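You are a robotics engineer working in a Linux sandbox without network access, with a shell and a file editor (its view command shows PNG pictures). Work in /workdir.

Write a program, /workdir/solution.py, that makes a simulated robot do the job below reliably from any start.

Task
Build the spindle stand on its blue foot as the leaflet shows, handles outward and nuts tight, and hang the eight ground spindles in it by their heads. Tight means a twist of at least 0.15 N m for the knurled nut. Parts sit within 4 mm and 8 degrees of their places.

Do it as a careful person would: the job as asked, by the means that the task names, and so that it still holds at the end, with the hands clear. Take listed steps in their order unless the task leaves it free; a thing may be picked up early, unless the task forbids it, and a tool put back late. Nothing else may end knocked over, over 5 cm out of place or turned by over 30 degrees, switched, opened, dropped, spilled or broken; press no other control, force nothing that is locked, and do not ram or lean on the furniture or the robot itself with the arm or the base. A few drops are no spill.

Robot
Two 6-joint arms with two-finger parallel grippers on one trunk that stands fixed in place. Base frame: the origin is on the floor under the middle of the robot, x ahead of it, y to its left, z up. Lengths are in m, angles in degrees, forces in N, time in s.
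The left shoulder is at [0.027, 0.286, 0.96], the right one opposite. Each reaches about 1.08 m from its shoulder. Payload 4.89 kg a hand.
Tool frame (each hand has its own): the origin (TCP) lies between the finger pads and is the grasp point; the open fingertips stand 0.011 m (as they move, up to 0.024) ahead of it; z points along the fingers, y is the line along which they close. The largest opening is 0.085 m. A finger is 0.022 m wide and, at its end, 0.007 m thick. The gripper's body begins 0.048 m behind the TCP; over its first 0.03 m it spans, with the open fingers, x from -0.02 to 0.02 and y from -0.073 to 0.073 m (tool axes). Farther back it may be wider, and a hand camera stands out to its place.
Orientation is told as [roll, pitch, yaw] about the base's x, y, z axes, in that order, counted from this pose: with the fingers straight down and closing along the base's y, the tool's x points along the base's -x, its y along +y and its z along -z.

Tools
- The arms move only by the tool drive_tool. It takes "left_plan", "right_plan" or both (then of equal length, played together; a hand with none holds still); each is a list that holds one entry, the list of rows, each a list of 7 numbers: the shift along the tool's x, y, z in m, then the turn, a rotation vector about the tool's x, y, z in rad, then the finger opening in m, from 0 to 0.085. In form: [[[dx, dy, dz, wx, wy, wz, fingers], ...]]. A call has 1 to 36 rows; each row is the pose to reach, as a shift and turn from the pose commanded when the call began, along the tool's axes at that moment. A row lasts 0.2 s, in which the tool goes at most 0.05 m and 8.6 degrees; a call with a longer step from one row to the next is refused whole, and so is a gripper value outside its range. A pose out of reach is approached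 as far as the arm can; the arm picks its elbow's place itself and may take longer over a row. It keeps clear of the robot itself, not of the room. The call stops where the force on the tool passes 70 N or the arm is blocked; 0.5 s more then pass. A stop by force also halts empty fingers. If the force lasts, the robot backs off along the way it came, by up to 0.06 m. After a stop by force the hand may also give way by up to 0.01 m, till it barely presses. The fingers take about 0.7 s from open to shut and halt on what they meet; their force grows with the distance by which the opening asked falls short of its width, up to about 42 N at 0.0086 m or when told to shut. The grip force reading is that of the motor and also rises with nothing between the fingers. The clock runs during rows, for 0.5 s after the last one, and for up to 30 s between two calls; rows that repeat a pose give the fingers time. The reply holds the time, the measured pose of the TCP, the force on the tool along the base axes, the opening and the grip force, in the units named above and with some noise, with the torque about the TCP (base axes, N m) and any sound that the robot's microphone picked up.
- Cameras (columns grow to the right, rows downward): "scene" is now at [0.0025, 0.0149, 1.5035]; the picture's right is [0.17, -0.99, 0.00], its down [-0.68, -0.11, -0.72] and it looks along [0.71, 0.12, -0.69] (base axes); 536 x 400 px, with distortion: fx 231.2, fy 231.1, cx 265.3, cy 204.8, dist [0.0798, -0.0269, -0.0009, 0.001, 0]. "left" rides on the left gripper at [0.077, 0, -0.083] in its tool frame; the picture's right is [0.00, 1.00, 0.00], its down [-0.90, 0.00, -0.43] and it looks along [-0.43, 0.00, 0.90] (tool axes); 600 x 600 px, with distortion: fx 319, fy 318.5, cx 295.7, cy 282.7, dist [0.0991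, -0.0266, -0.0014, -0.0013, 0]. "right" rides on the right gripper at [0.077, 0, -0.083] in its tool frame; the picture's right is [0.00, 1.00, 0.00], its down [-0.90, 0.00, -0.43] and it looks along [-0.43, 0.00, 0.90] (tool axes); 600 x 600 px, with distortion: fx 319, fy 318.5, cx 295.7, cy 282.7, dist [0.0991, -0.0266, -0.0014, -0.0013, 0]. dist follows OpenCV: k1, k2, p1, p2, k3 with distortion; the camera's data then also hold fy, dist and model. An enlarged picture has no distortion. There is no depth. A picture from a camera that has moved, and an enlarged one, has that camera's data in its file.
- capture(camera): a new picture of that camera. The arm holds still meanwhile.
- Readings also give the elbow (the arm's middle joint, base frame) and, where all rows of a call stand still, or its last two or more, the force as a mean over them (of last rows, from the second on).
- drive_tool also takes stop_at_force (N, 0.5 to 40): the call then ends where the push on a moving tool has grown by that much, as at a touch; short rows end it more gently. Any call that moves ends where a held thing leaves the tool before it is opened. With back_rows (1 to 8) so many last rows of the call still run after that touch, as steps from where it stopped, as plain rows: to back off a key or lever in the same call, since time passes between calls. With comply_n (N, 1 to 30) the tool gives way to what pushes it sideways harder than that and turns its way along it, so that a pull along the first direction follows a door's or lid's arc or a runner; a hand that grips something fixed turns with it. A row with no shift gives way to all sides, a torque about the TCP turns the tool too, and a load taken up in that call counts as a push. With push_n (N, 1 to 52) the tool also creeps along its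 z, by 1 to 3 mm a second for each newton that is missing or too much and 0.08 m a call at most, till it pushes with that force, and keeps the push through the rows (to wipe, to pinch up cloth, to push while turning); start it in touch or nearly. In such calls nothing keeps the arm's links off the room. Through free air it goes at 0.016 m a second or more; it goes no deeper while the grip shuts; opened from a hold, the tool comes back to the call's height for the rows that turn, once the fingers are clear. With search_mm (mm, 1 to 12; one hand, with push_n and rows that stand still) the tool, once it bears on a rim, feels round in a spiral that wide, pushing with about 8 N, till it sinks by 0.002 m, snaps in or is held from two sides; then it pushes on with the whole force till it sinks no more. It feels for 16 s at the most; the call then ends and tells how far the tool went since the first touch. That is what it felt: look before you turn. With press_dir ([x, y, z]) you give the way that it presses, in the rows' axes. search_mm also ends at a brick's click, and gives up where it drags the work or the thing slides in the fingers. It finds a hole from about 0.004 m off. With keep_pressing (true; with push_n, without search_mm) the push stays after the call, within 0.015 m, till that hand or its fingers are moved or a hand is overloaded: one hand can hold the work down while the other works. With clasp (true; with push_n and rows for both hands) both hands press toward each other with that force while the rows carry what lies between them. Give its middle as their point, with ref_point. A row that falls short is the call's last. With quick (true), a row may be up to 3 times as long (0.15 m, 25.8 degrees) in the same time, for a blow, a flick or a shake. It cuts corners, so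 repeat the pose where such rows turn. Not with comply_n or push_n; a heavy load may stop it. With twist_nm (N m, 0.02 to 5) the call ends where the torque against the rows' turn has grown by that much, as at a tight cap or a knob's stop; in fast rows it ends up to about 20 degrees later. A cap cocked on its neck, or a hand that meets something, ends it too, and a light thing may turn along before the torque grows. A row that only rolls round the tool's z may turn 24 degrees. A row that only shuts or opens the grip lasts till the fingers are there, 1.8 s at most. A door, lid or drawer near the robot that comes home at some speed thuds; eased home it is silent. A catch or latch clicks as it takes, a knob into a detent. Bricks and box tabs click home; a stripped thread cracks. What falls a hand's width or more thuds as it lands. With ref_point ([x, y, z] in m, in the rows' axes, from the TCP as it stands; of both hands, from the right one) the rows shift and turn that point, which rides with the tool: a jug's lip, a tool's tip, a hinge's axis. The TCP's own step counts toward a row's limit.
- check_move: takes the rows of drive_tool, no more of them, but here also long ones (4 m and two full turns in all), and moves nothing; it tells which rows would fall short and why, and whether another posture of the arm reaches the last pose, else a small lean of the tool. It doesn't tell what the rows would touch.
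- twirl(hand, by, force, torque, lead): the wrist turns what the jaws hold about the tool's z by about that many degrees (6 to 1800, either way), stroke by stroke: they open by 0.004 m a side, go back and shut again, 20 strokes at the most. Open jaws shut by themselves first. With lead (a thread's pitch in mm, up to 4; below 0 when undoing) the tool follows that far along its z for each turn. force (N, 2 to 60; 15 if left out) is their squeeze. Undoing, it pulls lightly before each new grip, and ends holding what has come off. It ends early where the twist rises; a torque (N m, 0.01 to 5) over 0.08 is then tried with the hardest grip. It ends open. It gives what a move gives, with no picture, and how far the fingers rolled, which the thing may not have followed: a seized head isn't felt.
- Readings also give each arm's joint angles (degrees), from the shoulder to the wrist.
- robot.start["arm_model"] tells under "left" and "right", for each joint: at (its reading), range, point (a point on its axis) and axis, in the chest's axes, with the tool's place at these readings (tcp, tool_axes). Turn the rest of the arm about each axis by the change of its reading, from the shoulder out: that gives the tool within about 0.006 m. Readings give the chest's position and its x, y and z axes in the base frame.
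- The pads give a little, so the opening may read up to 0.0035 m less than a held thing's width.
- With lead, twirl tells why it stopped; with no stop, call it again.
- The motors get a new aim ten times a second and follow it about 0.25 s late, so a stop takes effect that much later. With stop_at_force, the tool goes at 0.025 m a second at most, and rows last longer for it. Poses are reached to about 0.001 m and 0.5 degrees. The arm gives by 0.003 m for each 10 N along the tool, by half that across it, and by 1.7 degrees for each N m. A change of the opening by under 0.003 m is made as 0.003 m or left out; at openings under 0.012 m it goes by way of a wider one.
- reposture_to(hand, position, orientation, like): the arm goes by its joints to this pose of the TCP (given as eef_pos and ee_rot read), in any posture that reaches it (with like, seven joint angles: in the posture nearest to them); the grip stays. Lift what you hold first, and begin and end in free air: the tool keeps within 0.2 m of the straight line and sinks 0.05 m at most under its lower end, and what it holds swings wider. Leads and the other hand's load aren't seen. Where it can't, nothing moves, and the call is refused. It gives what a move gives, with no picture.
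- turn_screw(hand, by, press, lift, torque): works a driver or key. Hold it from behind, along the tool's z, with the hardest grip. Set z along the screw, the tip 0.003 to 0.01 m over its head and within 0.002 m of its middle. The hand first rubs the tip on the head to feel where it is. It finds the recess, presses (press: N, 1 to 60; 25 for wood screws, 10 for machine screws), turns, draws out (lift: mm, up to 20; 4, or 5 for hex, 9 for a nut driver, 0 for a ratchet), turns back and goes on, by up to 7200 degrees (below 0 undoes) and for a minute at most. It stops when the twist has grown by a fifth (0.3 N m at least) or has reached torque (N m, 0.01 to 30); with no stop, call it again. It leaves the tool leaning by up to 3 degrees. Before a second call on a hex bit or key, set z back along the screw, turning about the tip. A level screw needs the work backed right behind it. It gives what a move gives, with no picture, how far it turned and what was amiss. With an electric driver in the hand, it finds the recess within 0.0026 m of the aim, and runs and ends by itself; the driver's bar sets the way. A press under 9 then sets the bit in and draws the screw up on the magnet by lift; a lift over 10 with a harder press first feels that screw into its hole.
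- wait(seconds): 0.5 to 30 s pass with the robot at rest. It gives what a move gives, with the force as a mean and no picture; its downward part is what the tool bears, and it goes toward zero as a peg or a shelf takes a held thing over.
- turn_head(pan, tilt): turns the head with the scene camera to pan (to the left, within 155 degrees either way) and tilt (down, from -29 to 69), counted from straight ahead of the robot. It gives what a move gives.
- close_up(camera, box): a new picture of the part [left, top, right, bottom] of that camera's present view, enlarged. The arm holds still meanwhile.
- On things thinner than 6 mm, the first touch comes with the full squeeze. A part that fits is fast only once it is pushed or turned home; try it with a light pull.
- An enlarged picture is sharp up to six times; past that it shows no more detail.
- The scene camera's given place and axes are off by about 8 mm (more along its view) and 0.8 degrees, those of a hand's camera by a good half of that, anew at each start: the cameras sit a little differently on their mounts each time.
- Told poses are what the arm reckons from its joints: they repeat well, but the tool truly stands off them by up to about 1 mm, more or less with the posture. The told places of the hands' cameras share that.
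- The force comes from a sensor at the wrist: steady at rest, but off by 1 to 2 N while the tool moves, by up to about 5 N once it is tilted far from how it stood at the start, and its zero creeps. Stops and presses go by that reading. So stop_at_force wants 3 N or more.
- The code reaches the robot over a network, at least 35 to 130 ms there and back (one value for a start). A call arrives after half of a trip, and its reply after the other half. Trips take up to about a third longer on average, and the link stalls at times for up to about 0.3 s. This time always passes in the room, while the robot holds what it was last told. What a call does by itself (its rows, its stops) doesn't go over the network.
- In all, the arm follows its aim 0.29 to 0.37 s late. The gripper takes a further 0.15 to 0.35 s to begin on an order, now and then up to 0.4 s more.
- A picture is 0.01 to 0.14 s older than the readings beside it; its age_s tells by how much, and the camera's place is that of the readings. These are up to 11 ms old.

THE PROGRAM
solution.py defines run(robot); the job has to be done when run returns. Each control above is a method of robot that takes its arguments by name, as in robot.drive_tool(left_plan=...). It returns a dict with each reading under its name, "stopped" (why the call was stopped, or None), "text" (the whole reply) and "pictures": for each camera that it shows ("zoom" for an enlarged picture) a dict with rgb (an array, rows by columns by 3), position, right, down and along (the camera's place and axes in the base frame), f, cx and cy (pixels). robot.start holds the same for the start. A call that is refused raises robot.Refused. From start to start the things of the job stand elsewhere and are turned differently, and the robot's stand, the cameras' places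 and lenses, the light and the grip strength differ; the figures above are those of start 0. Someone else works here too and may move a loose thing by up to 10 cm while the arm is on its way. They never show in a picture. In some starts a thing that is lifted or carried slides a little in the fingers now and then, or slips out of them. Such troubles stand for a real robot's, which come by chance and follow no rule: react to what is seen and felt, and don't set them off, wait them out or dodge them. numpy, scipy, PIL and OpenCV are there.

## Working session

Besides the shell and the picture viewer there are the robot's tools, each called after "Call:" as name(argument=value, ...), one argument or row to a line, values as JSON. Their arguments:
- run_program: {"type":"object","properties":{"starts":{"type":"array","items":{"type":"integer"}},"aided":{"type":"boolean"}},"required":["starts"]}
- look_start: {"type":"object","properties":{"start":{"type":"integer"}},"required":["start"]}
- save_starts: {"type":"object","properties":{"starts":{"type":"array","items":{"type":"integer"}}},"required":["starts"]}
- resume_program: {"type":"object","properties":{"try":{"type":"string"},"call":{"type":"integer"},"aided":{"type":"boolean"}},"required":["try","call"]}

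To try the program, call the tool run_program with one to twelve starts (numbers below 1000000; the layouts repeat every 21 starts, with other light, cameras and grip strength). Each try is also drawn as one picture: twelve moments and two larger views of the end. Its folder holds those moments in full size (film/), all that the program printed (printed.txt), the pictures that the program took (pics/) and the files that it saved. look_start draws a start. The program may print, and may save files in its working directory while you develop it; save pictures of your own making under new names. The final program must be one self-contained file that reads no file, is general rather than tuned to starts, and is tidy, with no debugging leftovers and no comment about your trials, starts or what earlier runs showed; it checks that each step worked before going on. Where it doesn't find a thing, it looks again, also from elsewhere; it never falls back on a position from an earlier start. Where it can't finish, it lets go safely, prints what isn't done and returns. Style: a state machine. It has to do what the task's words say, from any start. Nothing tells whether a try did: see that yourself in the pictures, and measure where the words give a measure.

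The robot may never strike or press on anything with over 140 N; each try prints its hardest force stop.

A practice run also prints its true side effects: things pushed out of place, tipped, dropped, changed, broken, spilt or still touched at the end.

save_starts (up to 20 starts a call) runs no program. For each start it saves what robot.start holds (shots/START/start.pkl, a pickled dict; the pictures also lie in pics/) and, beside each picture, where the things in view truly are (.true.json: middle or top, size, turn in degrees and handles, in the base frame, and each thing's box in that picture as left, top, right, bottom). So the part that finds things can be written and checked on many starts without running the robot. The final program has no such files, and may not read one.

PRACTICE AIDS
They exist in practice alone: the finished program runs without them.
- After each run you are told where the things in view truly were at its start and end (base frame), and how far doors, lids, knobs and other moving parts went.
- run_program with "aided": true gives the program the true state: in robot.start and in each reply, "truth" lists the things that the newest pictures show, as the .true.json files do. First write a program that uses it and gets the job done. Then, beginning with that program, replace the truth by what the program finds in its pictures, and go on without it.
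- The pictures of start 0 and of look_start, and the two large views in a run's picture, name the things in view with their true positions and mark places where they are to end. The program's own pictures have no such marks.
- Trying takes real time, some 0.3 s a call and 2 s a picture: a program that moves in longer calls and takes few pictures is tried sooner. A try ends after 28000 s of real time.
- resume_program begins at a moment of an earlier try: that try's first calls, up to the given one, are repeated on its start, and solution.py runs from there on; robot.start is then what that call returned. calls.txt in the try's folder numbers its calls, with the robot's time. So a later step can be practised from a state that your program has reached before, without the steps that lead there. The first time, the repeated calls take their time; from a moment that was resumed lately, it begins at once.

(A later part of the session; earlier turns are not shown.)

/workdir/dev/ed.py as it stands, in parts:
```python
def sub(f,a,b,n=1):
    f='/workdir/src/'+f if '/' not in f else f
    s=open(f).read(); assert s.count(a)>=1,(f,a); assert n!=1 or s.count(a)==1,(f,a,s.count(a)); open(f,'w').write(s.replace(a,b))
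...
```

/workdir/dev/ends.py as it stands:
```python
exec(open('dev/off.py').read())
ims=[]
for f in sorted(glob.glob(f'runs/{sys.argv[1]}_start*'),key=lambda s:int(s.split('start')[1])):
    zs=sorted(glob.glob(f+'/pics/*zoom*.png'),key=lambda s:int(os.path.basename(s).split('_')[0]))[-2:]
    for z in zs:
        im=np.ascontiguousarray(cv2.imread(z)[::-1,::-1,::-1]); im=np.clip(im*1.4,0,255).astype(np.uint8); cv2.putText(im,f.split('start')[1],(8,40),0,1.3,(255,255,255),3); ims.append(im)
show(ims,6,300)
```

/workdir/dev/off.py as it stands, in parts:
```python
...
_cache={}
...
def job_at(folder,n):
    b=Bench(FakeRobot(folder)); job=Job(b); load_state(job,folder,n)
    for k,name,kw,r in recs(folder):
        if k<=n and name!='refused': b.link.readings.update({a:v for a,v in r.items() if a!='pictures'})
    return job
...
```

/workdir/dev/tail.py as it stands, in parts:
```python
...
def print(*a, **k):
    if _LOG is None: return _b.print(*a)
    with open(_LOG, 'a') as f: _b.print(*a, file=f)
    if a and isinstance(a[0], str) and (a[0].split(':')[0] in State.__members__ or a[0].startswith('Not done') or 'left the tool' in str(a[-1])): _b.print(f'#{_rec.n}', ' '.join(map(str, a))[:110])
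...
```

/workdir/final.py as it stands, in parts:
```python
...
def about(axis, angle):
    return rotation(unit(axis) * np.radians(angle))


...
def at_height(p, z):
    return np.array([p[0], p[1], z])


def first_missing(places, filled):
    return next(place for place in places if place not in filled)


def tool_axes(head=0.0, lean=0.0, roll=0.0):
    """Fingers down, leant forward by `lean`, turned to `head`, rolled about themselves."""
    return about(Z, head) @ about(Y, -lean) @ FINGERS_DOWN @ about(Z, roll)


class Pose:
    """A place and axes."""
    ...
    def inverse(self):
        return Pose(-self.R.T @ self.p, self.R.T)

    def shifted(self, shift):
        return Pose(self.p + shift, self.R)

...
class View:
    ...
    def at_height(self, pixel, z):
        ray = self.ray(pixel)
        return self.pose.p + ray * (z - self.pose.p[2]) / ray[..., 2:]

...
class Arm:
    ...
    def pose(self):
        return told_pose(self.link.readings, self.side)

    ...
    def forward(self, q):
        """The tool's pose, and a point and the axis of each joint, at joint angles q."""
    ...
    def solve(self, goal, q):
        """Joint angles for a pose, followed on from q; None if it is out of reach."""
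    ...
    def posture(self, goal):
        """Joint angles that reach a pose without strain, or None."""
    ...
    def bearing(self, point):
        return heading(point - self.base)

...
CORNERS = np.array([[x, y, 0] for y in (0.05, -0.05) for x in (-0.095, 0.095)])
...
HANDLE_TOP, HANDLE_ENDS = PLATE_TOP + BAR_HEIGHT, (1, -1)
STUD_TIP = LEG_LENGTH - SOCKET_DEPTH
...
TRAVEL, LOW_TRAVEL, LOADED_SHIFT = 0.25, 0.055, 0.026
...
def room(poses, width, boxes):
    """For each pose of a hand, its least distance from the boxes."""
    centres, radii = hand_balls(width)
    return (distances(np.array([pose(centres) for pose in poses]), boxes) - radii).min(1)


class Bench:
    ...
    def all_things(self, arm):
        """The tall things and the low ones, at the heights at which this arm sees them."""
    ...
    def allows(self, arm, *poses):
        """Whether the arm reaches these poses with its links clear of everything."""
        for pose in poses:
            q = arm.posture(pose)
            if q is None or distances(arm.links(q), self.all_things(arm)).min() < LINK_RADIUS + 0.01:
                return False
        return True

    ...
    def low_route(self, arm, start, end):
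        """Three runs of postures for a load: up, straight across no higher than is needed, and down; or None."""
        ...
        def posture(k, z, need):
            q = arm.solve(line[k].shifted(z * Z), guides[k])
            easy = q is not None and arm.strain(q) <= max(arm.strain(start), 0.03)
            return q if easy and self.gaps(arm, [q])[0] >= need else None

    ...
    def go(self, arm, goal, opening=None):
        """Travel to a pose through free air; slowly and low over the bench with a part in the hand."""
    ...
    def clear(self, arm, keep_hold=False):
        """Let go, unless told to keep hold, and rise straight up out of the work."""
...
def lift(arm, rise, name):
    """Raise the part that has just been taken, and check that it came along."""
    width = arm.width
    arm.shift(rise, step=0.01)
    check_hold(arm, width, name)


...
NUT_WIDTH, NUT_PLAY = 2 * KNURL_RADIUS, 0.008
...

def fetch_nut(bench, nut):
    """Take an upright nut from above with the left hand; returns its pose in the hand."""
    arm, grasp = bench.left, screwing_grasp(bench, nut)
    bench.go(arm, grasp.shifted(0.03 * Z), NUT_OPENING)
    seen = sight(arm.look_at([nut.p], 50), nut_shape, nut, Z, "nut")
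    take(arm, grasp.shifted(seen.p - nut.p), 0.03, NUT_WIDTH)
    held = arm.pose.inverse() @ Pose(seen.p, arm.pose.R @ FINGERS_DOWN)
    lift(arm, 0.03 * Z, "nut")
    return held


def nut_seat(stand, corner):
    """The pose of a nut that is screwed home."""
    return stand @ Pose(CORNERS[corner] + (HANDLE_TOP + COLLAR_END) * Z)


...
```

```bash
cd /workdir && cp final.py final_054.py && python3 - <<'E'
exec(open('dev/ed.py').read())
sub('68_nuts.py','''def fetch_nut(bench, nut):
''','''def carry_inward(bench, arm):
    """Bring the nut in the hand away from the bench's edge while it is still low, where there is room for that."""
    x, y, _ = bench.rack.inverse()(arm.pose.p)
    place = at_height(bench.rack([-0.02, 0.03, 0]), bench.top + LOW_TRAVEL + 0.025)
    goal = Pose(place, tool_axes(arm.bearing(place)))
    if x < -0.04 and y < 0.2 and room([goal], NUT_WIDTH, bench.all_things(arm))[0] > 0.02 and bench.allows(arm, goal):
        bench.go(arm, goal)


def fetch_nut(bench, nut):
''')
sub('68_nuts.py','''    lift(arm, 0.03 * Z, "nut")
    return held
''','''    lift(arm, 0.03 * Z, "nut")
    carry_inward(bench, arm)
    return held
''')
E
cat src/30_arm.py | sed -n 1,330p | grep -n -E "def |load" ; sed -n 80,120p dev/off.py; cat dev/r.py
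```

```text
13:def fingertip_lead(width):
18:def hand_balls(width):
35:def thinned(poses, step):
44:def told_pose(readings, side):
52:    def __init__(self, robot):
56:    def call(self, name, **arguments):
68:    def __init__(self, link, side):
81:        self.opening, self.load = FULL_OPEN, NO_LOAD
87:    def reading(self, name):
91:    def pose(self):
95:    def joints(self):
99:    def width(self):
102:    def forward(self, q):
112:    def solve(self, goal, q):
126:    def strain(self, q):
130:    def posture(self, goal):
140:    def links(self, q):
146:    def balls(self, postures):
147:        """For each posture, the centres of balls that outline the arm, its hand and its load; and their radii."""
149:        centres = np.array([np.vstack([self.forward(q)[0](np.vstack([hand, self.load])), self.links(q)]) for q in postures])
150:        radii = np.r_[radii, np.full(len(self.load), 0.006)]
153:    def reaches(self, *goals):
156:    def failed_at(self, grasp):
160:    def bearing(self, point):
163:    def plan(self, poses, origin):
169:    def drive(self, poses, origin=None, **options):
173:    def play(self, poses, checked=False, **options):
189:    def fly(self, poses):
197:    def move(self, goal, step=ROW_SHIFT):
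204:    def shift(self, shift, step=0.02, **options):
211:    def settle(self, goal, point=(0, 0, 0), within=0.0006, askew=0.6, along=Z, tries=4):
224:    def in_tool(self, direction):
227:    def press(self, direction, push, rows=2, **options):
231:    def feel(self, push, radius):
235:    def grip(self, opening):
237:        self.opening, self.load = opening, NO_LOAD
241:    def view(self, picture):
244:    def look(self):
247:    def camera(self):
256:    def look_at(self, points, margin=12):
268:def viewpoint(target, distance, axes, slant=12):
def run(robot):
    job = resume_job(robot, '052_start392', 232)
    assert job.state is State.SEAT_HANDLE
    while job.state is not State.END and len(job.bench.handles_on) < 2:
        checkpoint(job)
        try:
            job.state = getattr(job, job.state.name.lower())()
        except Exception as setback:
            note(setback if isinstance(setback, Setback) else __import__("traceback").format_exc())
            print(f"{job.state.name}: {setback}")
            job.state = job.after_setback()
```

```bash
cd /workdir && cat > /tmp/t.py <<'E'
import re,glob,sys
exec(open('/workdir/dev/off.py').read())
note=lambda *a:None
for log in sorted(glob.glob('/workdir/runs/044_*/log.txt')):
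    folder=log.split('/')[-2]
    ns=[int(n) for n in re.findall(r'== #(\d+) SET_NUT',open(log).read())]
    out=[]
    for n in ns:
        job=job_at(folder,n); b=job.bench; arm=b.left
        if arm.opening!=0 or arm.pose.p[2]>b.top+0.15: continue
        x,y,_=b.rack.inverse()(arm.pose.p)
        place=at_height(b.rack([-0.02,0.03,0]),b.top+LOW_TRAVEL+0.025); goal=Pose(place,tool_axes(arm.bearing(place)))
        r=room([goal],NUT_WIDTH,b.all_things(arm))[0]; q=arm.posture(goal)
        start=arm.solve(arm.pose,arm.joints)
        corner=first_missing(range(4),b.nuts_on); seat=nut_seat(b.stand,corner).p
        def final(p):
            inside=np.clip(b.stand.inverse()(p)[0],-0.06,0.06)*X
            return arm.posture((Pose(seat+(STUD_TIP-HANDLE_TOP+0.022)*Z,about(Z,arm.bearing(seat)))@job.held.inverse()).shifted(b.stand.R@(inside-CORNERS[corner])))
        def stats(runs):
            if runs is None: return 'NONE'
            P=np.array([arm.forward(k)[0].p for run in runs for k in run]); h=P[:,2]-b.top; e=np.array([b.rack.inverse()(p)[0] for p in P])+0.165
            return f"h{h.max():.3f} e{(e[h>0.1].min() if (h>0.1).any() else 9):.3f}"
        out.append(f"({x:.2f},{y:.2f}) r{r:.3f} {b.allows(arm,goal)} old {stats(b.low_route(arm,start,final(arm.pose.p)))} | {stats(b.low_route(arm,start,q))} then {stats(b.low_route(arm,q,final(place)))}")
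    print(folder); print('\n'.join('   '+o for o in out))
    _cache.clear()
E
python3 /tmp/t.py
```

```text
044_start327
   (-0.05,0.13) r0.024 True old h0.224 e0.118 | h0.087 e9.000 then h0.223 e0.154
   (-0.09,0.01) r0.024 True old h0.223 e0.106 | h0.087 e9.000 then h0.223 e0.155
   (-0.07,0.05) r0.024 True old h0.223 e0.111 | h0.087 e9.000 then h0.223 e0.154
   (-0.05,-0.06) r0.024 True old h0.223 e0.154 | h0.087 e9.000 then h0.223 e0.155
   (-0.05,0.06) r0.024 True old h0.223 e0.133 | h0.087 e9.000 then h0.223 e0.154
044_start328
   (-0.05,0.06) r0.024 True old h0.223 e0.121 | h0.087 e9.000 then h0.223 e0.148
   (-0.08,0.06) r0.024 True old h0.223 e0.091 | h0.087 e9.000 then h0.223 e0.148
   (-0.04,-0.06) r0.024 True old h0.223 e0.137 | h0.087 e9.000 then h0.223 e0.148
   (-0.12,-0.13) r0.024 True old h0.223 e0.104 | h0.087 e9.000 then h0.223 e0.148
044_start329
   (-0.10,0.12) r0.024 True old h0.223 e0.064 | h0.087 e9.000 then h0.223 e0.150
   (-0.04,0.06) r0.024 True old h0.223 e0.121 | h0.080 e9.000 then h0.223 e0.150
   (-0.04,0.00) r0.024 True old h0.223 e0.142 | h0.087 e9.000 then h0.223 e0.150
   (-0.06,-0.05) r0.024 True old h0.223 e0.134 | h0.087 e9.000 then h0.223 e0.150
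   (-0.03,-0.11) r0.024 True old h0.223 e0.160 | h0.087 e9.000 then h0.223 e0.150
044_start330
   (-0.05,0.06) r0.024 True old h0.223 e0.117 | h0.087 e9.000 then h0.223 e0.152
   (-0.05,0.06) r0.024 True old h0.223 e0.117 | h0.087 e9.000 then h0.223 e0.153
   (-0.07,-0.03) r0.024 True old h0.223 e0.125 | h0.087 e9.000 then h0.223 e0.152
   (-0.05,-0.11) r0.024 True old h0.223 e0.151 | h0.086 e9.000 then h0.223 e0.150
044_start331
   (-0.12,0.08) r0.024 True old h0.223 e0.040 | h0.086 e9.000 then h0.223 e0.101
   (-0.05,0.06) r0.024 True old h0.223 e0.101 | h0.087 e9.000 then h0.223 e0.101
   (-0.10,-0.06) r0.024 True old h0.223 e0.076 | h0.087 e9.000 then h0.223 e0.101
   (-0.05,0.06) r0.024 True old h0.223 e0.101 | h0.087 e9.000 then h0.223 e0.101
044_start332
   (-0.08,0.06) r0.024 True old h0.223 e0.084 | h0.087 e9.000 then h0.223 e0.147
   (-0.05,0.03) r0.024 True old h0.223 e0.117 | h0.087 e9.000 then h0.223 e0.147
   (-0.07,-0.03) r0.024 True old h0.223 e0.116 | h0.087 e9.000 then h0.223 e0.147
   (-0.05,0.06) r0.024 True old h0.223 e0.118 | h0.087 e9.000 then h0.223 e0.147
044_start333
   (-0.05,0.11) r0.024 True old h0.223 e0.114 | h0.119 e0.114 then h0.223 e0.145
   (-0.07,0.03) r0.024 True old h0.223 e0.099 | h0.087 e9.000 then h0.223 e0.145
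   (-0.10,-0.03) r0.024 True old h0.223 e0.091 | h0.087 e9.000 then h0.223 e0.146
   (-0.05,0.06) r0.024 True old h0.223 e0.118 | h0.087 e9.000 then h0.223 e0.145
044_start334
   (-0.12,0.15) r0.024 True old h0.223 e0.045 | h0.111 e0.050 then h0.223 e0.111
   (-0.05,0.06) r0.024 True old h0.223 e0.112 | h0.087 e9.000 then h0.223 e0.112
   (-0.05,0.06) r0.024 True old h0.223 e0.113 | h0.086 e9.000 then h0.223 e0.113
   (-0.04,0.06) r0.024 True old h0.223 e0.112 | h0.087 e9.000 then h0.223 e0.112
   (-0.04,0.09) r0.024 True old h0.223 e0.112 | h0.087 e9.000 then h0.223 e0.112
044_start335
   (-0.07,0.09) r0.024 True old h0.223 e0.095 | h0.086 e9.000 then h0.223 e0.147
   (-0.06,0.05) r0.024 True old h0.223 e0.104 | h0.087 e9.000 then h0.223 e0.147
   (-0.07,-0.03) r0.024 True old h0.223 e0.116 | h0.087 e9.000 then h0.223 e0.147
   (-0.05,0.06) r0.024 True old h0.223 e0.119 | h0.087 e9.000 then h0.223 e0.147
044_start336
   (-0.10,0.08) r0.024 True old h0.223 e0.074 | h0.087 e9.000 then h0.223 e0.138
   (-0.10,0.04) r0.024 True old h0.223 e0.074 | h0.087 e9.000 then h0.223 e0.139
   (-0.07,-0.01) r0.024 True old h0.223 e0.103 | h0.087 e9.000 then h0.223 e0.138
   (-0.04,0.06) r0.024 True old h0.223 e0.122 | h0.087 e9.000 then h0.223 e0.138
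044_start337
   (-0.08,0.06) r0.024 True old h0.223 e0.083 | h0.087 e9.000 then h0.223 e0.147
   (-0.06,0.02) r0.024 True old h0.223 e0.118 | h0.087 e9.000 then h0.223 e0.147
   (-0.07,-0.03) r0.024 True old h0.223 e0.115 | h0.087 e9.000 then h0.223 e0.147
   (-0.05,0.06) r0.024 True old h0.223 e0.119 | h0.087 e9.000 then h0.223 e0.147
044_start338
   (-0.05,0.06) r0.024 True old h0.223 e0.104 | h0.087 e9.000 then h0.223 e0.104
   (-0.07,0.03) r0.024 True old h0.223 e0.093 | h0.087 e9.000 then h0.223 e0.104
   (-0.10,-0.03) r0.024 True old h0.223 e0.073 | h0.087 e9.000 then h0.223 e0.106
   (-0.08,0.06) r0.024 True old h0.223 e0.083 | h0.087 e9.000 then h0.223 e0.105
```

```bash
cd /workdir && python3 dev/final.py && cp final.py solution.py && diff final_054.py solution.py
```

```text
unused in socket_shape {'eye'}
unused in block_shape {'eye'}
unused in hole_shape {'eye'}
unused in plate_shape {'eye'}
unused in head_face {'eye'}
never used: set()
undefined: set()
long lines: [] lines 3209
2508a2509,2517
> def carry_inward(bench, arm):
>     """Bring the nut in the hand away from the bench's edge while it is still low, where there is room for that."""
>     x, y, _ = bench.rack.inverse()(arm.pose.p)
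>     place = at_height(bench.rack([-0.02, 0.03, 0]), bench.top + LOW_TRAVEL + 0.025)
>     goal = Pose(place, tool_axes(arm.bearing(place)))
>     if x < -0.04 and y < 0.2 and room([goal], NUT_WIDTH, bench.all_things(arm))[0] > 0.02 and bench.allows(arm, goal):
>         bench.go(arm, goal)
> 
> 
2516a2526
>     carry_inward(bench, arm)
```

Call:
run_program(
  starts=[416,417,418,419,420,421,422,423,424,425,426,427],
)

```text
start 416: the program ran to its end; ended at 2161 s after 923 calls; force stops 0; side effects: none; picture: runs/055_start416/film.png
truly, at the start (base frame, m): stand foot middle [0.69, 0.083, 0.757], turned 167.0 degrees; hole plate middle [0.803, 0.461, 0.775], turned -98.0 degrees; lifting handle middle [0.674, 0.535, 0.754], turned 171.0 degrees; lifting handle middle [0.654, 0.344, 0.754], turned 166.0 degrees; stand leg middle [0.676, -0.099, 0.83], turned -88.0 degrees; stand leg middle [0.678, -0.159, 0.83], turned -88.0 degrees; stand leg middle [0.681, -0.219, 0.83], turned -88.0 degrees; stand leg middle [0.683, -0.279, 0.83], turned -88.0 degrees; ground spindle middle [0.795, -0.072, 0.772], turned -88.0 degrees; ground spindle middle [0.796, -0.104, 0.772], turned -88.0 degrees; ground spindle middle [0.797, -0.136, 0.772], turned -88.0 degrees; ground spindle middle [0.799, -0.168, 0.772], turned -88.0 degrees; ground spindle middle [0.8, -0.2, 0.772], turned -88.0 degrees; ground spindle middle [0.801, -0.232, 0.772], turned -88.0 degrees; ground spindle middle [0.803, -0.264, 0.772], turned -88.0 degrees; ground spindle middle [0.804, -0.296, 0.772], turned -88.0 degrees
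truly, at the end (base frame, m): stand foot middle [0.675, 0.12, 0.757], turned 91.0 degrees; hole plate middle [0.676, 0.121, 0.877], turned -89.0 degrees; lifting handle middle [0.677, 0.01, 0.884], turned -89.0 degrees; lifting handle middle [0.674, 0.231, 0.884], turned 91.0 degrees; stand leg middle [0.724, 0.216, 0.824], turned -1.0 degrees; stand leg middle [0.726, 0.026, 0.824], turned -1.0 degrees; stand leg middle [0.624, 0.214, 0.824], turned -1.0 degrees; stand leg middle [0.626, 0.024, 0.824], turned -91.0 degrees; ground spindle middle [0.697, 0.175, 0.836], turned 8.0 degrees; ground spindle middle [0.698, 0.139, 0.836], turned 8.0 degrees; ground spindle middle [0.698, 0.103, 0.836], turned 8.0 degrees; ground spindle middle [0.699, 0.067, 0.836], turned 7.0 degrees; ground spindle middle [0.652, 0.174, 0.836], turned 9.0 degrees; ground spindle middle [0.654, 0.139, 0.836], turned 61.0 degrees; ground spindle middle [0.654, 0.102, 0.836], turned 9.0 degrees; ground spindle middle [0.654, 0.067, 0.836], turned 9.0 degrees
PASS_SPINDLE: the right arm was stopped: stopped in row 6 (right hand): the held thing left the tool; the commanded pose is now the measured one

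start 417: the program ran to its end; ended at 2412 s after 1072 calls; force stops 0; side effects: none; picture: runs/055_start417/film.png
truly, at the start (base frame, m): stand foot middle [0.848, 0.126, 0.757], turned 87.0 degrees; hole plate middle [0.884, 0.431, 0.775], turned -86.0 degrees; lifting handle middle [0.76, 0.561, 0.754], turned 3.0 degrees; lifting handle middle [0.764, 0.416, 0.754], turned 129.0 degrees; stand leg middle [0.761, -0.078, 0.83], turned -87.0 degrees; stand leg middle [0.764, -0.138, 0.83], turned -87.0 degrees; stand leg middle [0.767, -0.198, 0.83], turned -87.0 degrees; stand leg middle [0.77, -0.258, 0.83], turned -87.0 degrees; ground spindle middle [0.88, -0.05, 0.772], turned -87.0 degrees; ground spindle middle [0.882, -0.082, 0.772], turned -87.0 degrees; ground spindle middle [0.883, -0.114, 0.772], turned -87.0 degrees; ground spindle middle [0.885, -0.146, 0.772], turned -87.0 degrees; ground spindle middle [0.886, -0.178, 0.772], turned -87.0 degrees; ground spindle middle [0.888, -0.21, 0.772], turned -87.0 degrees; ground spindle middle [0.889, -0.242, 0.772], turned -87.0 degrees; ground spindle middle [0.89, -0.274, 0.772], turned -87.0 degrees
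truly, at the end (base frame, m): stand foot middle [0.741, 0.131, 0.757], turned 90.0 degrees; hole plate middle [0.74, 0.131, 0.877], turned -90.0 degrees; lifting handle middle [0.741, 0.242, 0.884], turned 90.0 degrees; lifting handle middle [0.74, 0.02, 0.884], turned -91.0 degrees; stand leg middle [0.79, 0.226, 0.824], turned -1.0 degrees; stand leg middle [0.791, 0.036, 0.824], turned -1.0 degrees; stand leg middle [0.691, 0.226, 0.824], turned -1.0 degrees; stand leg middle [0.691, 0.036, 0.824], turned -92.0 degrees; ground spindle middle [0.763, 0.185, 0.836], turned 2.0 degrees; ground spindle middle [0.763, 0.15, 0.836], turned 2.0 degrees; ground spindle middle [0.763, 0.113, 0.836], turned 3.0 degrees; ground spindle middle [0.763, 0.077, 0.836], turned 1.0 degrees; ground spindle middle [0.719, 0.185, 0.836], turned 0.0 degrees; ground spindle middle [0.719, 0.149, 0.836], turned 1.0 degrees; ground spindle middle [0.719, 0.078, 0.836], turned 63.0 degrees; ground spindle middle [0.718, 0.113, 0.836], turned -9.0 degrees
FETCH_HANDLE: the handle is no longer where it was
FETCH_NUT: the nut has left the hand
FETCH_NUT: the nut has left the hand
TURN_NUT: the nut has left the hand
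PASS_SPINDLE: the right arm was stopped: stopped in row 9 (right hand): the held thing left the tool; the commanded pose is now the measured one
PICK_UP_SPINDLE: the fingers could not take hold

start 418: the program ran to its end; ended at 2658 s after 1147 calls; force stops 0; side effects: none; picture: runs/055_start418/film.png
truly, at the start (base frame, m): stand foot middle [0.83, 0.175, 0.757], turned 9.0 degrees; hole plate middle [0.964, 0.551, 0.775], turned -86.0 degrees; lifting handle middle [0.803, 0.599, 0.754], turned -81.0 degrees; lifting handle middle [0.867, 0.447, 0.754], turned 5.0 degrees; stand leg middle [0.793, -0.048, 0.83], turned -90.0 degrees; stand leg middle [0.793, -0.108, 0.83], turned -90.0 degrees; stand leg middle [0.792, -0.168, 0.83], turned -90.0 degrees; stand leg middle [0.792, -0.228, 0.83], turned -90.0 degrees; ground spindle middle [0.913, -0.026, 0.772], turned -90.0 degrees; ground spindle middle [0.913, -0.058, 0.772], turned -90.0 degrees; ground spindle middle [0.913, -0.09, 0.772], turned -90.0 degrees; ground spindle middle [0.913, -0.122, 0.772], turned -90.0 degrees; ground spindle middle [0.912, -0.154, 0.772], turned -90.0 degrees; ground spindle middle [0.912, -0.186, 0.772], turned -90.0 degrees; ground spindle middle [0.912, -0.218, 0.772], turned -90.0 degrees; ground spindle middle [0.912, -0.25, 0.772], turned -90.0 degrees
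truly, at the end (base frame, m): stand foot middle [0.738, 0.194, 0.757], turned 90.0 degrees; hole plate middle [0.738, 0.194, 0.877], turned -90.0 degrees; lifting handle middle [0.738, 0.305, 0.884], turned 90.0 degrees; lifting handle middle [0.738, 0.083, 0.884], turned -90.0 degrees; stand leg middle [0.789, 0.289, 0.824], turned -1.0 degrees; stand leg middle [0.689, 0.289, 0.824], turned -2.0 degrees; stand leg middle [0.688, 0.099, 0.824], turned -92.0 degrees; ground spindle middle [0.76, 0.249, 0.836], turned 7.0 degrees; ground spindle middle [0.76, 0.213, 0.836], turned 5.0 degrees; ground spindle middle [0.76, 0.177, 0.836], turned 4.0 degrees; ground spindle middle [0.76, 0.141, 0.836], turned 4.0 degrees; ground spindle middle [0.716, 0.249, 0.836], turned 2.0 degrees; ground spindle middle [0.716, 0.213, 0.836], turned -7.0 degrees; ground spindle middle [0.716, 0.177, 0.836], turned 3.0 degrees; ground spindle middle [0.717, 0.14, 0.836], turned -7.0 degrees; knurled nut middle [0.789, 0.289, 0.897], turned 29.0 degrees
SEAT_LEG: the leg has left the hand
TURN_NUT: the right arm was stopped: stopped in row 20 (right hand): the held thing left the tool; the commanded pose is now the measured one
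TURN_NUT: the right arm was stopped: stopped in row 17 (right hand): the held thing left the tool; the commanded pose is now the measured one
FETCH_NUT: the nut is no longer where it was
TURN_NUT: the right arm was stopped: stopped in row 6 (right hand): the held thing left the tool; the commanded pose is now the measured one

start 419: the program ran to its end; ended at 2133 s after 938 calls; force stops 0; side effects: none; picture: runs/055_start419/film.png
truly, at the start (base frame, m): stand foot middle [0.753, 0.111, 0.757], turned -151.0 degrees; hole plate middle [0.835, 0.467, 0.775], turned -84.0 degrees; lifting handle middle [0.676, 0.521, 0.754], turned -118.0 degrees; lifting handle middle [0.7, 0.354, 0.754], turned -41.0 degrees; stand leg middle [0.723, -0.09, 0.83], turned -88.0 degrees; stand leg middle [0.725, -0.15, 0.83], turned -88.0 degrees; stand leg middle [0.727, -0.21, 0.83], turned -88.0 degrees; stand leg middle [0.729, -0.27, 0.83], turned -88.0 degrees; ground spindle middle [0.842, -0.064, 0.772], turned -88.0 degrees; ground spindle middle [0.843, -0.096, 0.772], turned -88.0 degrees; ground spindle middle [0.844, -0.128, 0.772], turned -88.0 degrees; ground spindle middle [0.845, -0.16, 0.772], turned -88.0 degrees; ground spindle middle [0.846, -0.192, 0.772], turned -88.0 degrees; ground spindle middle [0.848, -0.224, 0.772], turned -88.0 degrees; ground spindle middle [0.849, -0.256, 0.772], turned -88.0 degrees; ground spindle middle [0.85, -0.288, 0.772], turned -88.0 degrees
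truly, at the end (base frame, m): stand foot middle [0.721, 0.137, 0.757], turned -90.0 degrees; hole plate middle [0.72, 0.137, 0.877], turned -90.0 degrees; lifting handle middle [0.719, 0.247, 0.884], turned 90.0 degrees; lifting handle middle [0.721, 0.026, 0.884], turned -90.0 degrees; stand leg middle [0.771, 0.232, 0.824], turned -1.0 degrees; stand leg middle [0.771, 0.042, 0.824], turned -1.0 degrees; stand leg middle [0.671, 0.232, 0.824], turned -2.0 degrees; stand leg middle [0.671, 0.042, 0.824], turned -92.0 degrees; ground spindle middle [0.742, 0.19, 0.836], turned 11.0 degrees; ground spindle middle [0.742, 0.155, 0.836], turned 9.0 degrees; ground spindle middle [0.743, 0.119, 0.836], turned 11.0 degrees; ground spindle middle [0.743, 0.083, 0.836], turned 8.0 degrees; ground spindle middle [0.698, 0.191, 0.836], turned 8.0 degrees; ground spindle middle [0.698, 0.155, 0.836], turned 9.0 degrees; ground spindle middle [0.698, 0.118, 0.836], turned 4.0 degrees; ground spindle middle [0.699, 0.083, 0.836], turned 35.0 degrees
PLACE_FOOT: the foot is no longer where it was
HANG_SPINDLE: the left arm was stopped: stopped in row 4 (left hand): the held thing left the tool; the commanded pose is now the measured one

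start 420: the program ran to its end; ended at 1917 s after 814 calls; force stops 0; side effects: none; picture: runs/055_start420/film.png
truly, at the start (base frame, m): stand foot middle [0.812, 0.118, 0.757], turned -110.0 degrees; hole plate middle [0.883, 0.45, 0.775], turned -84.0 degrees; lifting handle middle [0.703, 0.542, 0.754], turned -136.0 degrees; lifting handle middle [0.737, 0.363, 0.754], turned -84.0 degrees; stand leg middle [0.77, -0.094, 0.83], turned -89.0 degrees; stand leg middle [0.772, -0.154, 0.83], turned -89.0 degrees; stand leg middle [0.773, -0.214, 0.83], turned -89.0 degrees; stand leg middle [0.775, -0.274, 0.83], turned -89.0 degrees; ground spindle middle [0.89, -0.069, 0.772], turned -89.0 degrees; ground spindle middle [0.89, -0.101, 0.772], turned -89.0 degrees; ground spindle middle [0.891, -0.133, 0.772], turned -89.0 degrees; ground spindle middle [0.892, -0.165, 0.772], turned -89.0 degrees; ground spindle middle [0.893, -0.197, 0.772], turned -89.0 degrees; ground spindle middle [0.893, -0.229, 0.772], turned -89.0 degrees; ground spindle middle [0.894, -0.261, 0.772], turned -89.0 degrees; ground spindle middle [0.895, -0.293, 0.772], turned -89.0 degrees
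truly, at the end (base frame, m): stand foot middle [0.745, 0.129, 0.757], turned -90.0 degrees; hole plate middle [0.745, 0.128, 0.877], turned -90.0 degrees; lifting handle middle [0.745, 0.239, 0.884], turned 90.0 degrees; lifting handle middle [0.745, 0.018, 0.884], turned -90.0 degrees; stand leg middle [0.794, 0.224, 0.824], turned -1.0 degrees; stand leg middle [0.795, 0.034, 0.824], turned -1.0 degrees; stand leg middle [0.695, 0.224, 0.824], turned 0.0 degrees; stand leg middle [0.695, 0.034, 0.824], turned -91.0 degrees; ground spindle middle [0.766, 0.183, 0.836], turned 10.0 degrees; ground spindle middle [0.767, 0.147, 0.836], turned 12.0 degrees; ground spindle middle [0.766, 0.11, 0.836], turned 11.0 degrees; ground spindle middle [0.766, 0.075, 0.836], turned 8.0 degrees; ground spindle middle [0.723, 0.182, 0.836], turned -11.0 degrees; ground spindle middle [0.723, 0.146, 0.836], turned 7.0 degrees; ground spindle middle [0.723, 0.111, 0.836], turned 11.0 degrees; ground spindle middle [0.723, 0.074, 0.836], turned 4.0 degrees

start 421: the program ran to its end; ended at 2003 s after 824 calls; force stops 0; side effects: none; picture: runs/055_start421/film.png
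truly, at the start (base frame, m): stand foot middle [0.782, 0.113, 0.757], turned 154.0 degrees; hole plate middle [0.846, 0.438, 0.775], turned -86.0 degrees; lifting handle middle [0.637, 0.563, 0.754], turned -140.0 degrees; lifting handle middle [0.714, 0.402, 0.754], turned -82.0 degrees; stand leg middle [0.715, -0.09, 0.83], turned -90.0 degrees; stand leg middle [0.715, -0.15, 0.83], turned -90.0 degrees; stand leg middle [0.715, -0.21, 0.83], turned -90.0 degrees; stand leg middle [0.715, -0.27, 0.83], turned -90.0 degrees; ground spindle middle [0.835, -0.068, 0.772], turned -90.0 degrees; ground spindle middle [0.835, -0.1, 0.772], turned -90.0 degrees; ground spindle middle [0.835, -0.132, 0.772], turned -90.0 degrees; ground spindle middle [0.835, -0.164, 0.772], turned -90.0 degrees; ground spindle middle [0.835, -0.196, 0.772], turned -90.0 degrees; ground spindle middle [0.835, -0.228, 0.772], turned -90.0 degrees; ground spindle middle [0.835, -0.26, 0.772], turned -90.0 degrees; ground spindle middle [0.835, -0.292, 0.772], turned -90.0 degrees
truly, at the end (base frame, m): stand foot middle [0.712, 0.125, 0.757], turned 90.0 degrees; hole plate middle [0.711, 0.124, 0.877], turned -89.0 degrees; lifting handle middle [0.711, 0.235, 0.884], turned 91.0 degrees; lifting handle middle [0.713, 0.014, 0.884], turned -90.0 degrees; stand leg middle [0.761, 0.22, 0.824], turned -1.0 degrees; stand leg middle [0.762, 0.03, 0.824], turned 0.0 degrees; stand leg middle [0.662, 0.22, 0.824], turned -1.0 degrees; stand leg middle [0.662, 0.03, 0.824], turned -92.0 degrees; ground spindle middle [0.733, 0.179, 0.836], turned -7.0 degrees; ground spindle middle [0.733, 0.143, 0.836], turned -6.0 degrees; ground spindle middle [0.734, 0.107, 0.836], turned -6.0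 degrees; ground spindle middle [0.735, 0.071, 0.836], turned -6.0 degrees; ground spindle middle [0.69, 0.178, 0.836], turned 9.0 degrees; ground spindle middle [0.689, 0.143, 0.836], turned 7.0 degrees; ground spindle middle [0.69, 0.107, 0.836], turned 10.0 degrees; ground spindle middle [0.691, 0.07, 0.836], turned -6.0 degrees

start 422: the program ran to its end; ended at 1968 s after 835 calls; force stops 0; side effects: none; picture: runs/055_start422/film.png
truly, at the start (base frame, m): stand foot middle [0.805, 0.167, 0.757], turned 117.0 degrees; hole plate middle [0.881, 0.471, 0.775], turned -90.0 degrees; lifting handle middle [0.695, 0.621, 0.753], turned 175.0 degrees; lifting handle middle [0.726, 0.401, 0.754], turned -90.0 degrees; stand leg middle [0.794, -0.057, 0.83], turned -93.0 degrees; stand leg middle [0.792, -0.116, 0.83], turned -93.0 degrees; stand leg middle [0.789, -0.176, 0.83], turned -93.0 degrees; stand leg middle [0.786, -0.236, 0.83], turned -93.0 degrees; ground spindle middle [0.915, -0.04, 0.772], turned -93.0 degrees; ground spindle middle [0.914, -0.072, 0.772], turned -93.0 degrees; ground spindle middle [0.912, -0.104, 0.772], turned -93.0 degrees; ground spindle middle [0.911, -0.136, 0.772], turned -93.0 degrees; ground spindle middle [0.909, -0.168, 0.772], turned -93.0 degrees; ground spindle middle [0.908, -0.2, 0.772], turned -93.0 degrees; ground spindle middle [0.906, -0.232, 0.772], turned -93.0 degrees; ground spindle middle [0.905, -0.264, 0.772], turned -93.0 degrees
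truly, at the end (base frame, m): stand foot middle [0.74, 0.166, 0.757], turned 90.0 degrees; hole plate middle [0.74, 0.166, 0.877], turned -90.0 degrees; lifting handle middle [0.739, 0.277, 0.884], turned 91.0 degrees; lifting handle middle [0.741, 0.055, 0.884], turned -89.0 degrees; stand leg middle [0.789, 0.261, 0.824], turned -1.0 degrees; stand leg middle [0.689, 0.26, 0.824], turned -1.0 degrees; stand leg middle [0.69, 0.071, 0.824], turned -91.0 degrees; ground spindle middle [0.762, 0.22, 0.836], turned 9.0 degrees; ground spindle middle [0.763, 0.185, 0.836], turned 6.0 degrees; ground spindle middle [0.763, 0.148, 0.836], turned 7.0 degrees; ground spindle middle [0.762, 0.113, 0.836], turned 1.0 degrees; ground spindle middle [0.718, 0.22, 0.836], turned 7.0 degrees; ground spindle middle [0.718, 0.185, 0.836], turned 2.0 degrees; ground spindle middle [0.719, 0.148, 0.836], turned 4.0 degrees; ground spindle middle [0.718, 0.112, 0.836], turned 6.0 degrees; knurled nut middle [0.789, 0.261, 0.897], turned -122.0 degrees

start 423: the program ran to its end; ended at 1843 s after 810 calls; force stops 0; side effects: none; picture: runs/055_start423/film.png
truly, at the start (base frame, m): stand foot middle [0.75, 0.158, 0.757], turned 154.0 degrees; hole plate middle [0.885, 0.483, 0.775], turned -92.0 degrees; lifting handle middle [0.71, 0.598, 0.754], turned 57.0 degrees; lifting handle middle [0.735, 0.383, 0.754], turned 123.0 degrees; stand leg middle [0.715, -0.04, 0.83], turned -90.0 degrees; stand leg middle [0.715, -0.1, 0.83], turned -90.0 degrees; stand leg middle [0.715, -0.16, 0.83], turned -90.0 degrees; stand leg middle [0.715, -0.22, 0.83], turned -90.0 degrees; ground spindle middle [0.835, -0.018, 0.772], turned -90.0 degrees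; ground spindle middle [0.835, -0.05, 0.772], turned -90.0 degrees; ground spindle middle [0.835, -0.082, 0.772], turned -90.0 degrees; ground spindle middle [0.835, -0.114, 0.772], turned -90.0 degrees; ground spindle middle [0.835, -0.146, 0.772], turned -90.0 degrees; ground spindle middle [0.835, -0.178, 0.772], turned -90.0 degrees; ground spindle middle [0.835, -0.21, 0.772], turned -90.0 degrees; ground spindle middle [0.835, -0.242, 0.772], turned -90.0 degrees
truly, at the end (base frame, m): stand foot middle [0.714, 0.171, 0.757], turned 90.0 degrees; hole plate middle [0.713, 0.171, 0.877], turned -90.0 degrees; lifting handle middle [0.714, 0.061, 0.884], turned -90.0 degrees; lifting handle middle [0.713, 0.282, 0.884], turned 91.0 degrees; stand leg middle [0.764, 0.267, 0.824], turned -1.0 degrees; stand leg middle [0.664, 0.265, 0.824], turned 0.0 degrees; stand leg middle [0.665, 0.076, 0.824], turned -91.0 degrees; ground spindle middle [0.735, 0.225, 0.836], turned 7.0 degrees; ground spindle middle [0.735, 0.189, 0.836], turned 16.0 degrees; ground spindle middle [0.736, 0.153, 0.836], turned 6.0 degrees; ground spindle middle [0.736, 0.118, 0.836], turned 1.0 degrees; ground spindle middle [0.69, 0.225, 0.836], turned 2.0 degrees; ground spindle middle [0.692, 0.189, 0.836], turned 1.0 degrees; ground spindle middle [0.692, 0.153, 0.836], turned 6.0 degrees; ground spindle middle [0.691, 0.117, 0.836], turned 2.0 degrees; knurled nut middle [0.764, 0.267, 0.897], turned 63.0 degrees
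FETCH_HANDLE: the handle is no longer where it was

start 424: the program ran to its end; ended at 1945 s after 811 calls; force stops 0; side effects: none; picture: runs/055_start424/film.png
truly, at the start (base frame, m): stand foot middle [0.828, 0.169, 0.757], turned 28.0 degrees; hole plate middle [0.957, 0.514, 0.775], turned -89.0 degrees; lifting handle middle [0.777, 0.53, 0.754], turned -90.0 degrees; lifting handle middle [0.804, 0.44, 0.754], turned -89.0 degrees; stand leg middle [0.779, -0.046, 0.83], turned -98.0 degrees; stand leg middle [0.77, -0.105, 0.83], turned -98.0 degrees; stand leg middle [0.761, -0.165, 0.83], turned -98.0 degrees; stand leg middle [0.752, -0.224, 0.83], turned -98.0 degrees; ground spindle middle [0.9, -0.042, 0.772], turned -98.0 degrees; ground spindle middle [0.896, -0.073, 0.772], turned -98.0 degrees; ground spindle middle [0.891, -0.105, 0.772], turned -98.0 degrees; ground spindle middle [0.886, -0.137, 0.772], turned -98.0 degrees; ground spindle middle [0.882, -0.168, 0.772], turned -98.0 degrees; ground spindle middle [0.877, -0.2, 0.772], turned -98.0 degrees; ground spindle middle [0.872, -0.232, 0.772], turned -98.0 degrees; ground spindle middle [0.868, -0.263, 0.772], turned -98.0 degrees
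truly, at the end (base frame, m): stand foot middle [0.742, 0.197, 0.757], turned 90.0 degrees; hole plate middle [0.742, 0.197, 0.877], turned -91.0 degrees; lifting handle middle [0.741, 0.087, 0.884], turned -91.0 degrees; lifting handle middle [0.744, 0.308, 0.884], turned 89.0 degrees; stand leg middle [0.793, 0.292, 0.824], turned -2.0 degrees; stand leg middle [0.693, 0.293, 0.824], turned -1.0 degrees; stand leg middle [0.692, 0.102, 0.824], turned -91.0 degrees; ground spindle middle [0.765, 0.251, 0.836], turned 0.0 degrees; ground spindle middle [0.765, 0.215, 0.836], turned 2.0 degrees; ground spindle middle [0.765, 0.179, 0.836], turned 0.0 degrees; ground spindle middle [0.764, 0.143, 0.836], turned 0.0 degrees; ground spindle middle [0.721, 0.252, 0.836], turned 1.0 degrees; ground spindle middle [0.72, 0.216, 0.836], turned 4.0 degrees; ground spindle middle [0.721, 0.18, 0.836], turned 0.0 degrees; ground spindle middle [0.72, 0.143, 0.836], turned 1.0 degrees; knurled nut middle [0.793, 0.292, 0.897], turned 176.0 degrees

start 425: the program ran to its end; ended at 1940 s after 865 calls; force stops 0; side effects: none; picture: runs/055_start425/film.png
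truly, at the start (base frame, m): stand foot middle [0.824, 0.244, 0.757], turned 16.0 degrees; hole plate middle [0.894, 0.516, 0.775], turned -94.0 degrees; lifting handle middle [0.667, 0.63, 0.753], turned -6.0 degrees; lifting handle middle [0.787, 0.509, 0.754], turned 177.0 degrees; stand leg middle [0.765, 0.01, 0.83], turned -90.0 degrees; stand leg middle [0.765, -0.05, 0.83], turned -90.0 degrees; stand leg middle [0.765, -0.11, 0.83], turned -90.0 degrees; stand leg middle [0.765, -0.17, 0.83], turned -90.0 degrees; ground spindle middle [0.885, 0.032, 0.772], turned -90.0 degrees; ground spindle middle [0.885, 0.0, 0.772], turned -90.0 degrees; ground spindle middle [0.885, -0.032, 0.772], turned -90.0 degrees; ground spindle middle [0.885, -0.064, 0.772], turned -90.0 degrees; ground spindle middle [0.885, -0.096, 0.772], turned -90.0 degrees; ground spindle middle [0.885, -0.128, 0.772], turned -90.0 degrees; ground spindle middle [0.885, -0.16, 0.772], turned -90.0 degrees; ground spindle middle [0.885, -0.192, 0.772], turned -90.0 degrees
truly, at the end (base frame, m): stand foot middle [0.75, 0.218, 0.757], turned 90.0 degrees; hole plate middle [0.75, 0.218, 0.877], turned -90.0 degrees; lifting handle middle [0.749, 0.108, 0.884], turned -90.0 degrees; lifting handle middle [0.751, 0.329, 0.884], turned 90.0 degrees; stand leg middle [0.801, 0.313, 0.824], turned -1.0 degrees; stand leg middle [0.701, 0.314, 0.824], turned -2.0 degrees; stand leg middle [0.7, 0.124, 0.824], turned -92.0 degrees; ground spindle middle [0.772, 0.272, 0.836], turned 7.0 degrees; ground spindle middle [0.772, 0.236, 0.836], turned 12.0 degrees; ground spindle middle [0.772, 0.2, 0.836], turned 6.0 degrees; ground spindle middle [0.772, 0.164, 0.836], turned 6.0 degrees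; ground spindle middle [0.728, 0.273, 0.836], turned 5.0 degrees; ground spindle middle [0.728, 0.237, 0.836], turned -6.0 degrees; ground spindle middle [0.728, 0.201, 0.836], turned 2.0 degrees; ground spindle middle [0.728, 0.165, 0.836], turned 0.0 degrees; knurled nut middle [0.801, 0.313, 0.897], turned 50.0 degrees
FETCH_HANDLE: the fingers could not take hold

start 426: the program ran to its end; ended at 1835 s after 734 calls; force stops 0; side effects: none; picture: runs/055_start426/film.png
truly, at the start (base frame, m): stand foot middle [0.696, 0.176, 0.757], turned 176.0 degrees; hole plate middle [0.787, 0.529, 0.775], turned -88.0 degrees; lifting handle middle [0.675, 0.611, 0.754], turned 36.0 degrees; lifting handle middle [0.637, 0.37, 0.752], turned 7.0 degrees; stand leg middle [0.709, 0.005, 0.83], turned -92.0 degrees; stand leg middle [0.708, -0.055, 0.83], turned -92.0 degrees; stand leg middle [0.706, -0.115, 0.83], turned -92.0 degrees; stand leg middle [0.704, -0.175, 0.83], turned -92.0 degrees; ground spindle middle [0.83, 0.024, 0.772], turned -92.0 degrees; ground spindle middle [0.829, -0.008, 0.772], turned -92.0 degrees; ground spindle middle [0.828, -0.04, 0.772], turned -92.0 degrees; ground spindle middle [0.827, -0.072, 0.772], turned -92.0 degrees; ground spindle middle [0.826, -0.104, 0.772], turned -92.0 degrees; ground spindle middle [0.826, -0.136, 0.772], turned -92.0 degrees; ground spindle middle [0.825, -0.168, 0.772], turned -92.0 degrees; ground spindle middle [0.824, -0.2, 0.772], turned -92.0 degrees
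truly, at the end (base frame, m): stand foot middle [0.708, 0.202, 0.757], turned 99.0 degrees; hole plate middle [0.709, 0.202, 0.877], turned -81.0 degrees; lifting handle middle [0.725, 0.093, 0.884], turned -81.0 degrees; lifting handle middle [0.692, 0.312, 0.884], turned 99.0 degrees; stand leg middle [0.744, 0.303, 0.824], turned 8.0 degrees; stand leg middle [0.645, 0.289, 0.824], turned 8.0 degrees; stand leg middle [0.674, 0.101, 0.824], turned -82.0 degrees; ground spindle middle [0.722, 0.259, 0.836], turned 15.0 degrees; ground spindle middle [0.729, 0.223, 0.836], turned 11.0 degrees; ground spindle middle [0.734, 0.188, 0.836], turned 15.0 degrees; ground spindle middle [0.738, 0.151, 0.836], turned 10.0 degrees; ground spindle middle [0.679, 0.252, 0.836], turned 11.0 degrees; ground spindle middle [0.685, 0.216, 0.836], turned 8.0 degrees; ground spindle middle [0.69, 0.181, 0.836], turned 11.0 degrees; ground spindle middle [0.696, 0.146, 0.836], turned 9.0 degrees; knurled nut middle [0.743, 0.303, 0.897], turned -71.0 degrees

start 427: the program ran to its end; ended at 2023 s after 837 calls; force stops 0; side effects: none; picture: runs/055_start427/film.png
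truly, at the start (base frame, m): stand foot middle [0.878, 0.189, 0.757], turned -93.0 degrees; hole plate middle [0.9, 0.506, 0.775], turned -95.0 degrees; lifting handle middle [0.738, 0.618, 0.754], turned 49.0 degrees; lifting handle middle [0.727, 0.38, 0.754], turned -16.0 degrees; stand leg middle [0.759, -0.032, 0.83], turned -83.0 degrees; stand leg middle [0.766, -0.091, 0.83], turned -83.0 degrees; stand leg middle [0.773, -0.151, 0.83], turned -83.0 degrees; stand leg middle [0.78, -0.21, 0.83], turned -83.0 degrees; ground spindle middle [0.875, 0.004, 0.772], turned -83.0 degrees; ground spindle middle [0.879, -0.027, 0.772], turned -83.0 degrees; ground spindle middle [0.883, -0.059, 0.772], turned -83.0 degrees; ground spindle middle [0.887, -0.091, 0.772], turned -83.0 degrees; ground spindle middle [0.89, -0.123, 0.772], turned -83.0 degrees; ground spindle middle [0.894, -0.155, 0.772], turned -83.0 degrees; ground spindle middle [0.898, -0.186, 0.772], turned -83.0 degrees; ground spindle middle [0.902, -0.218, 0.772], turned -83.0 degrees
truly, at the end (base frame, m): stand foot middle [0.74, 0.177, 0.757], turned -90.0 degrees; hole plate middle [0.74, 0.177, 0.877], turned -89.0 degrees; lifting handle middle [0.74, 0.067, 0.884], turned -90.0 degrees; lifting handle middle [0.738, 0.288, 0.884], turned 91.0 degrees; stand leg middle [0.789, 0.273, 0.824], turned -1.0 degrees; stand leg middle [0.689, 0.272, 0.824], turned -1.0 degrees; stand leg middle [0.691, 0.082, 0.824], turned -91.0 degrees; ground spindle middle [0.762, 0.231, 0.836], turned 13.0 degrees; ground spindle middle [0.761, 0.195, 0.836], turned 9.0 degrees; ground spindle middle [0.763, 0.159, 0.836], turned 10.0 degrees; ground spindle middle [0.763, 0.123, 0.836], turned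 10.0 degrees; ground spindle middle [0.717, 0.23, 0.836], turned 6.0 degrees; ground spindle middle [0.718, 0.194, 0.836], turned 4.0 degrees; ground spindle middle [0.718, 0.159, 0.836], turned 3.0 degrees; ground spindle middle [0.719, 0.122, 0.836], turned 7.0 degrees; knurled nut middle [0.789, 0.273, 0.897], turned -166.0 degrees
FETCH_NUT: the left arm was stopped: stopped in row 10 (left hand): the held thing left the tool; the commanded pose is now the measured one
```

```bash
cd /workdir && cmp final.py solution.py && cmp solution.py runs/055_start416/solution.py && cp final.py final_055.py && python3 dev/ends.py 055 && grep -l "Not done" runs/055_*/printed.txt; echo "done"
```

```text
done
```

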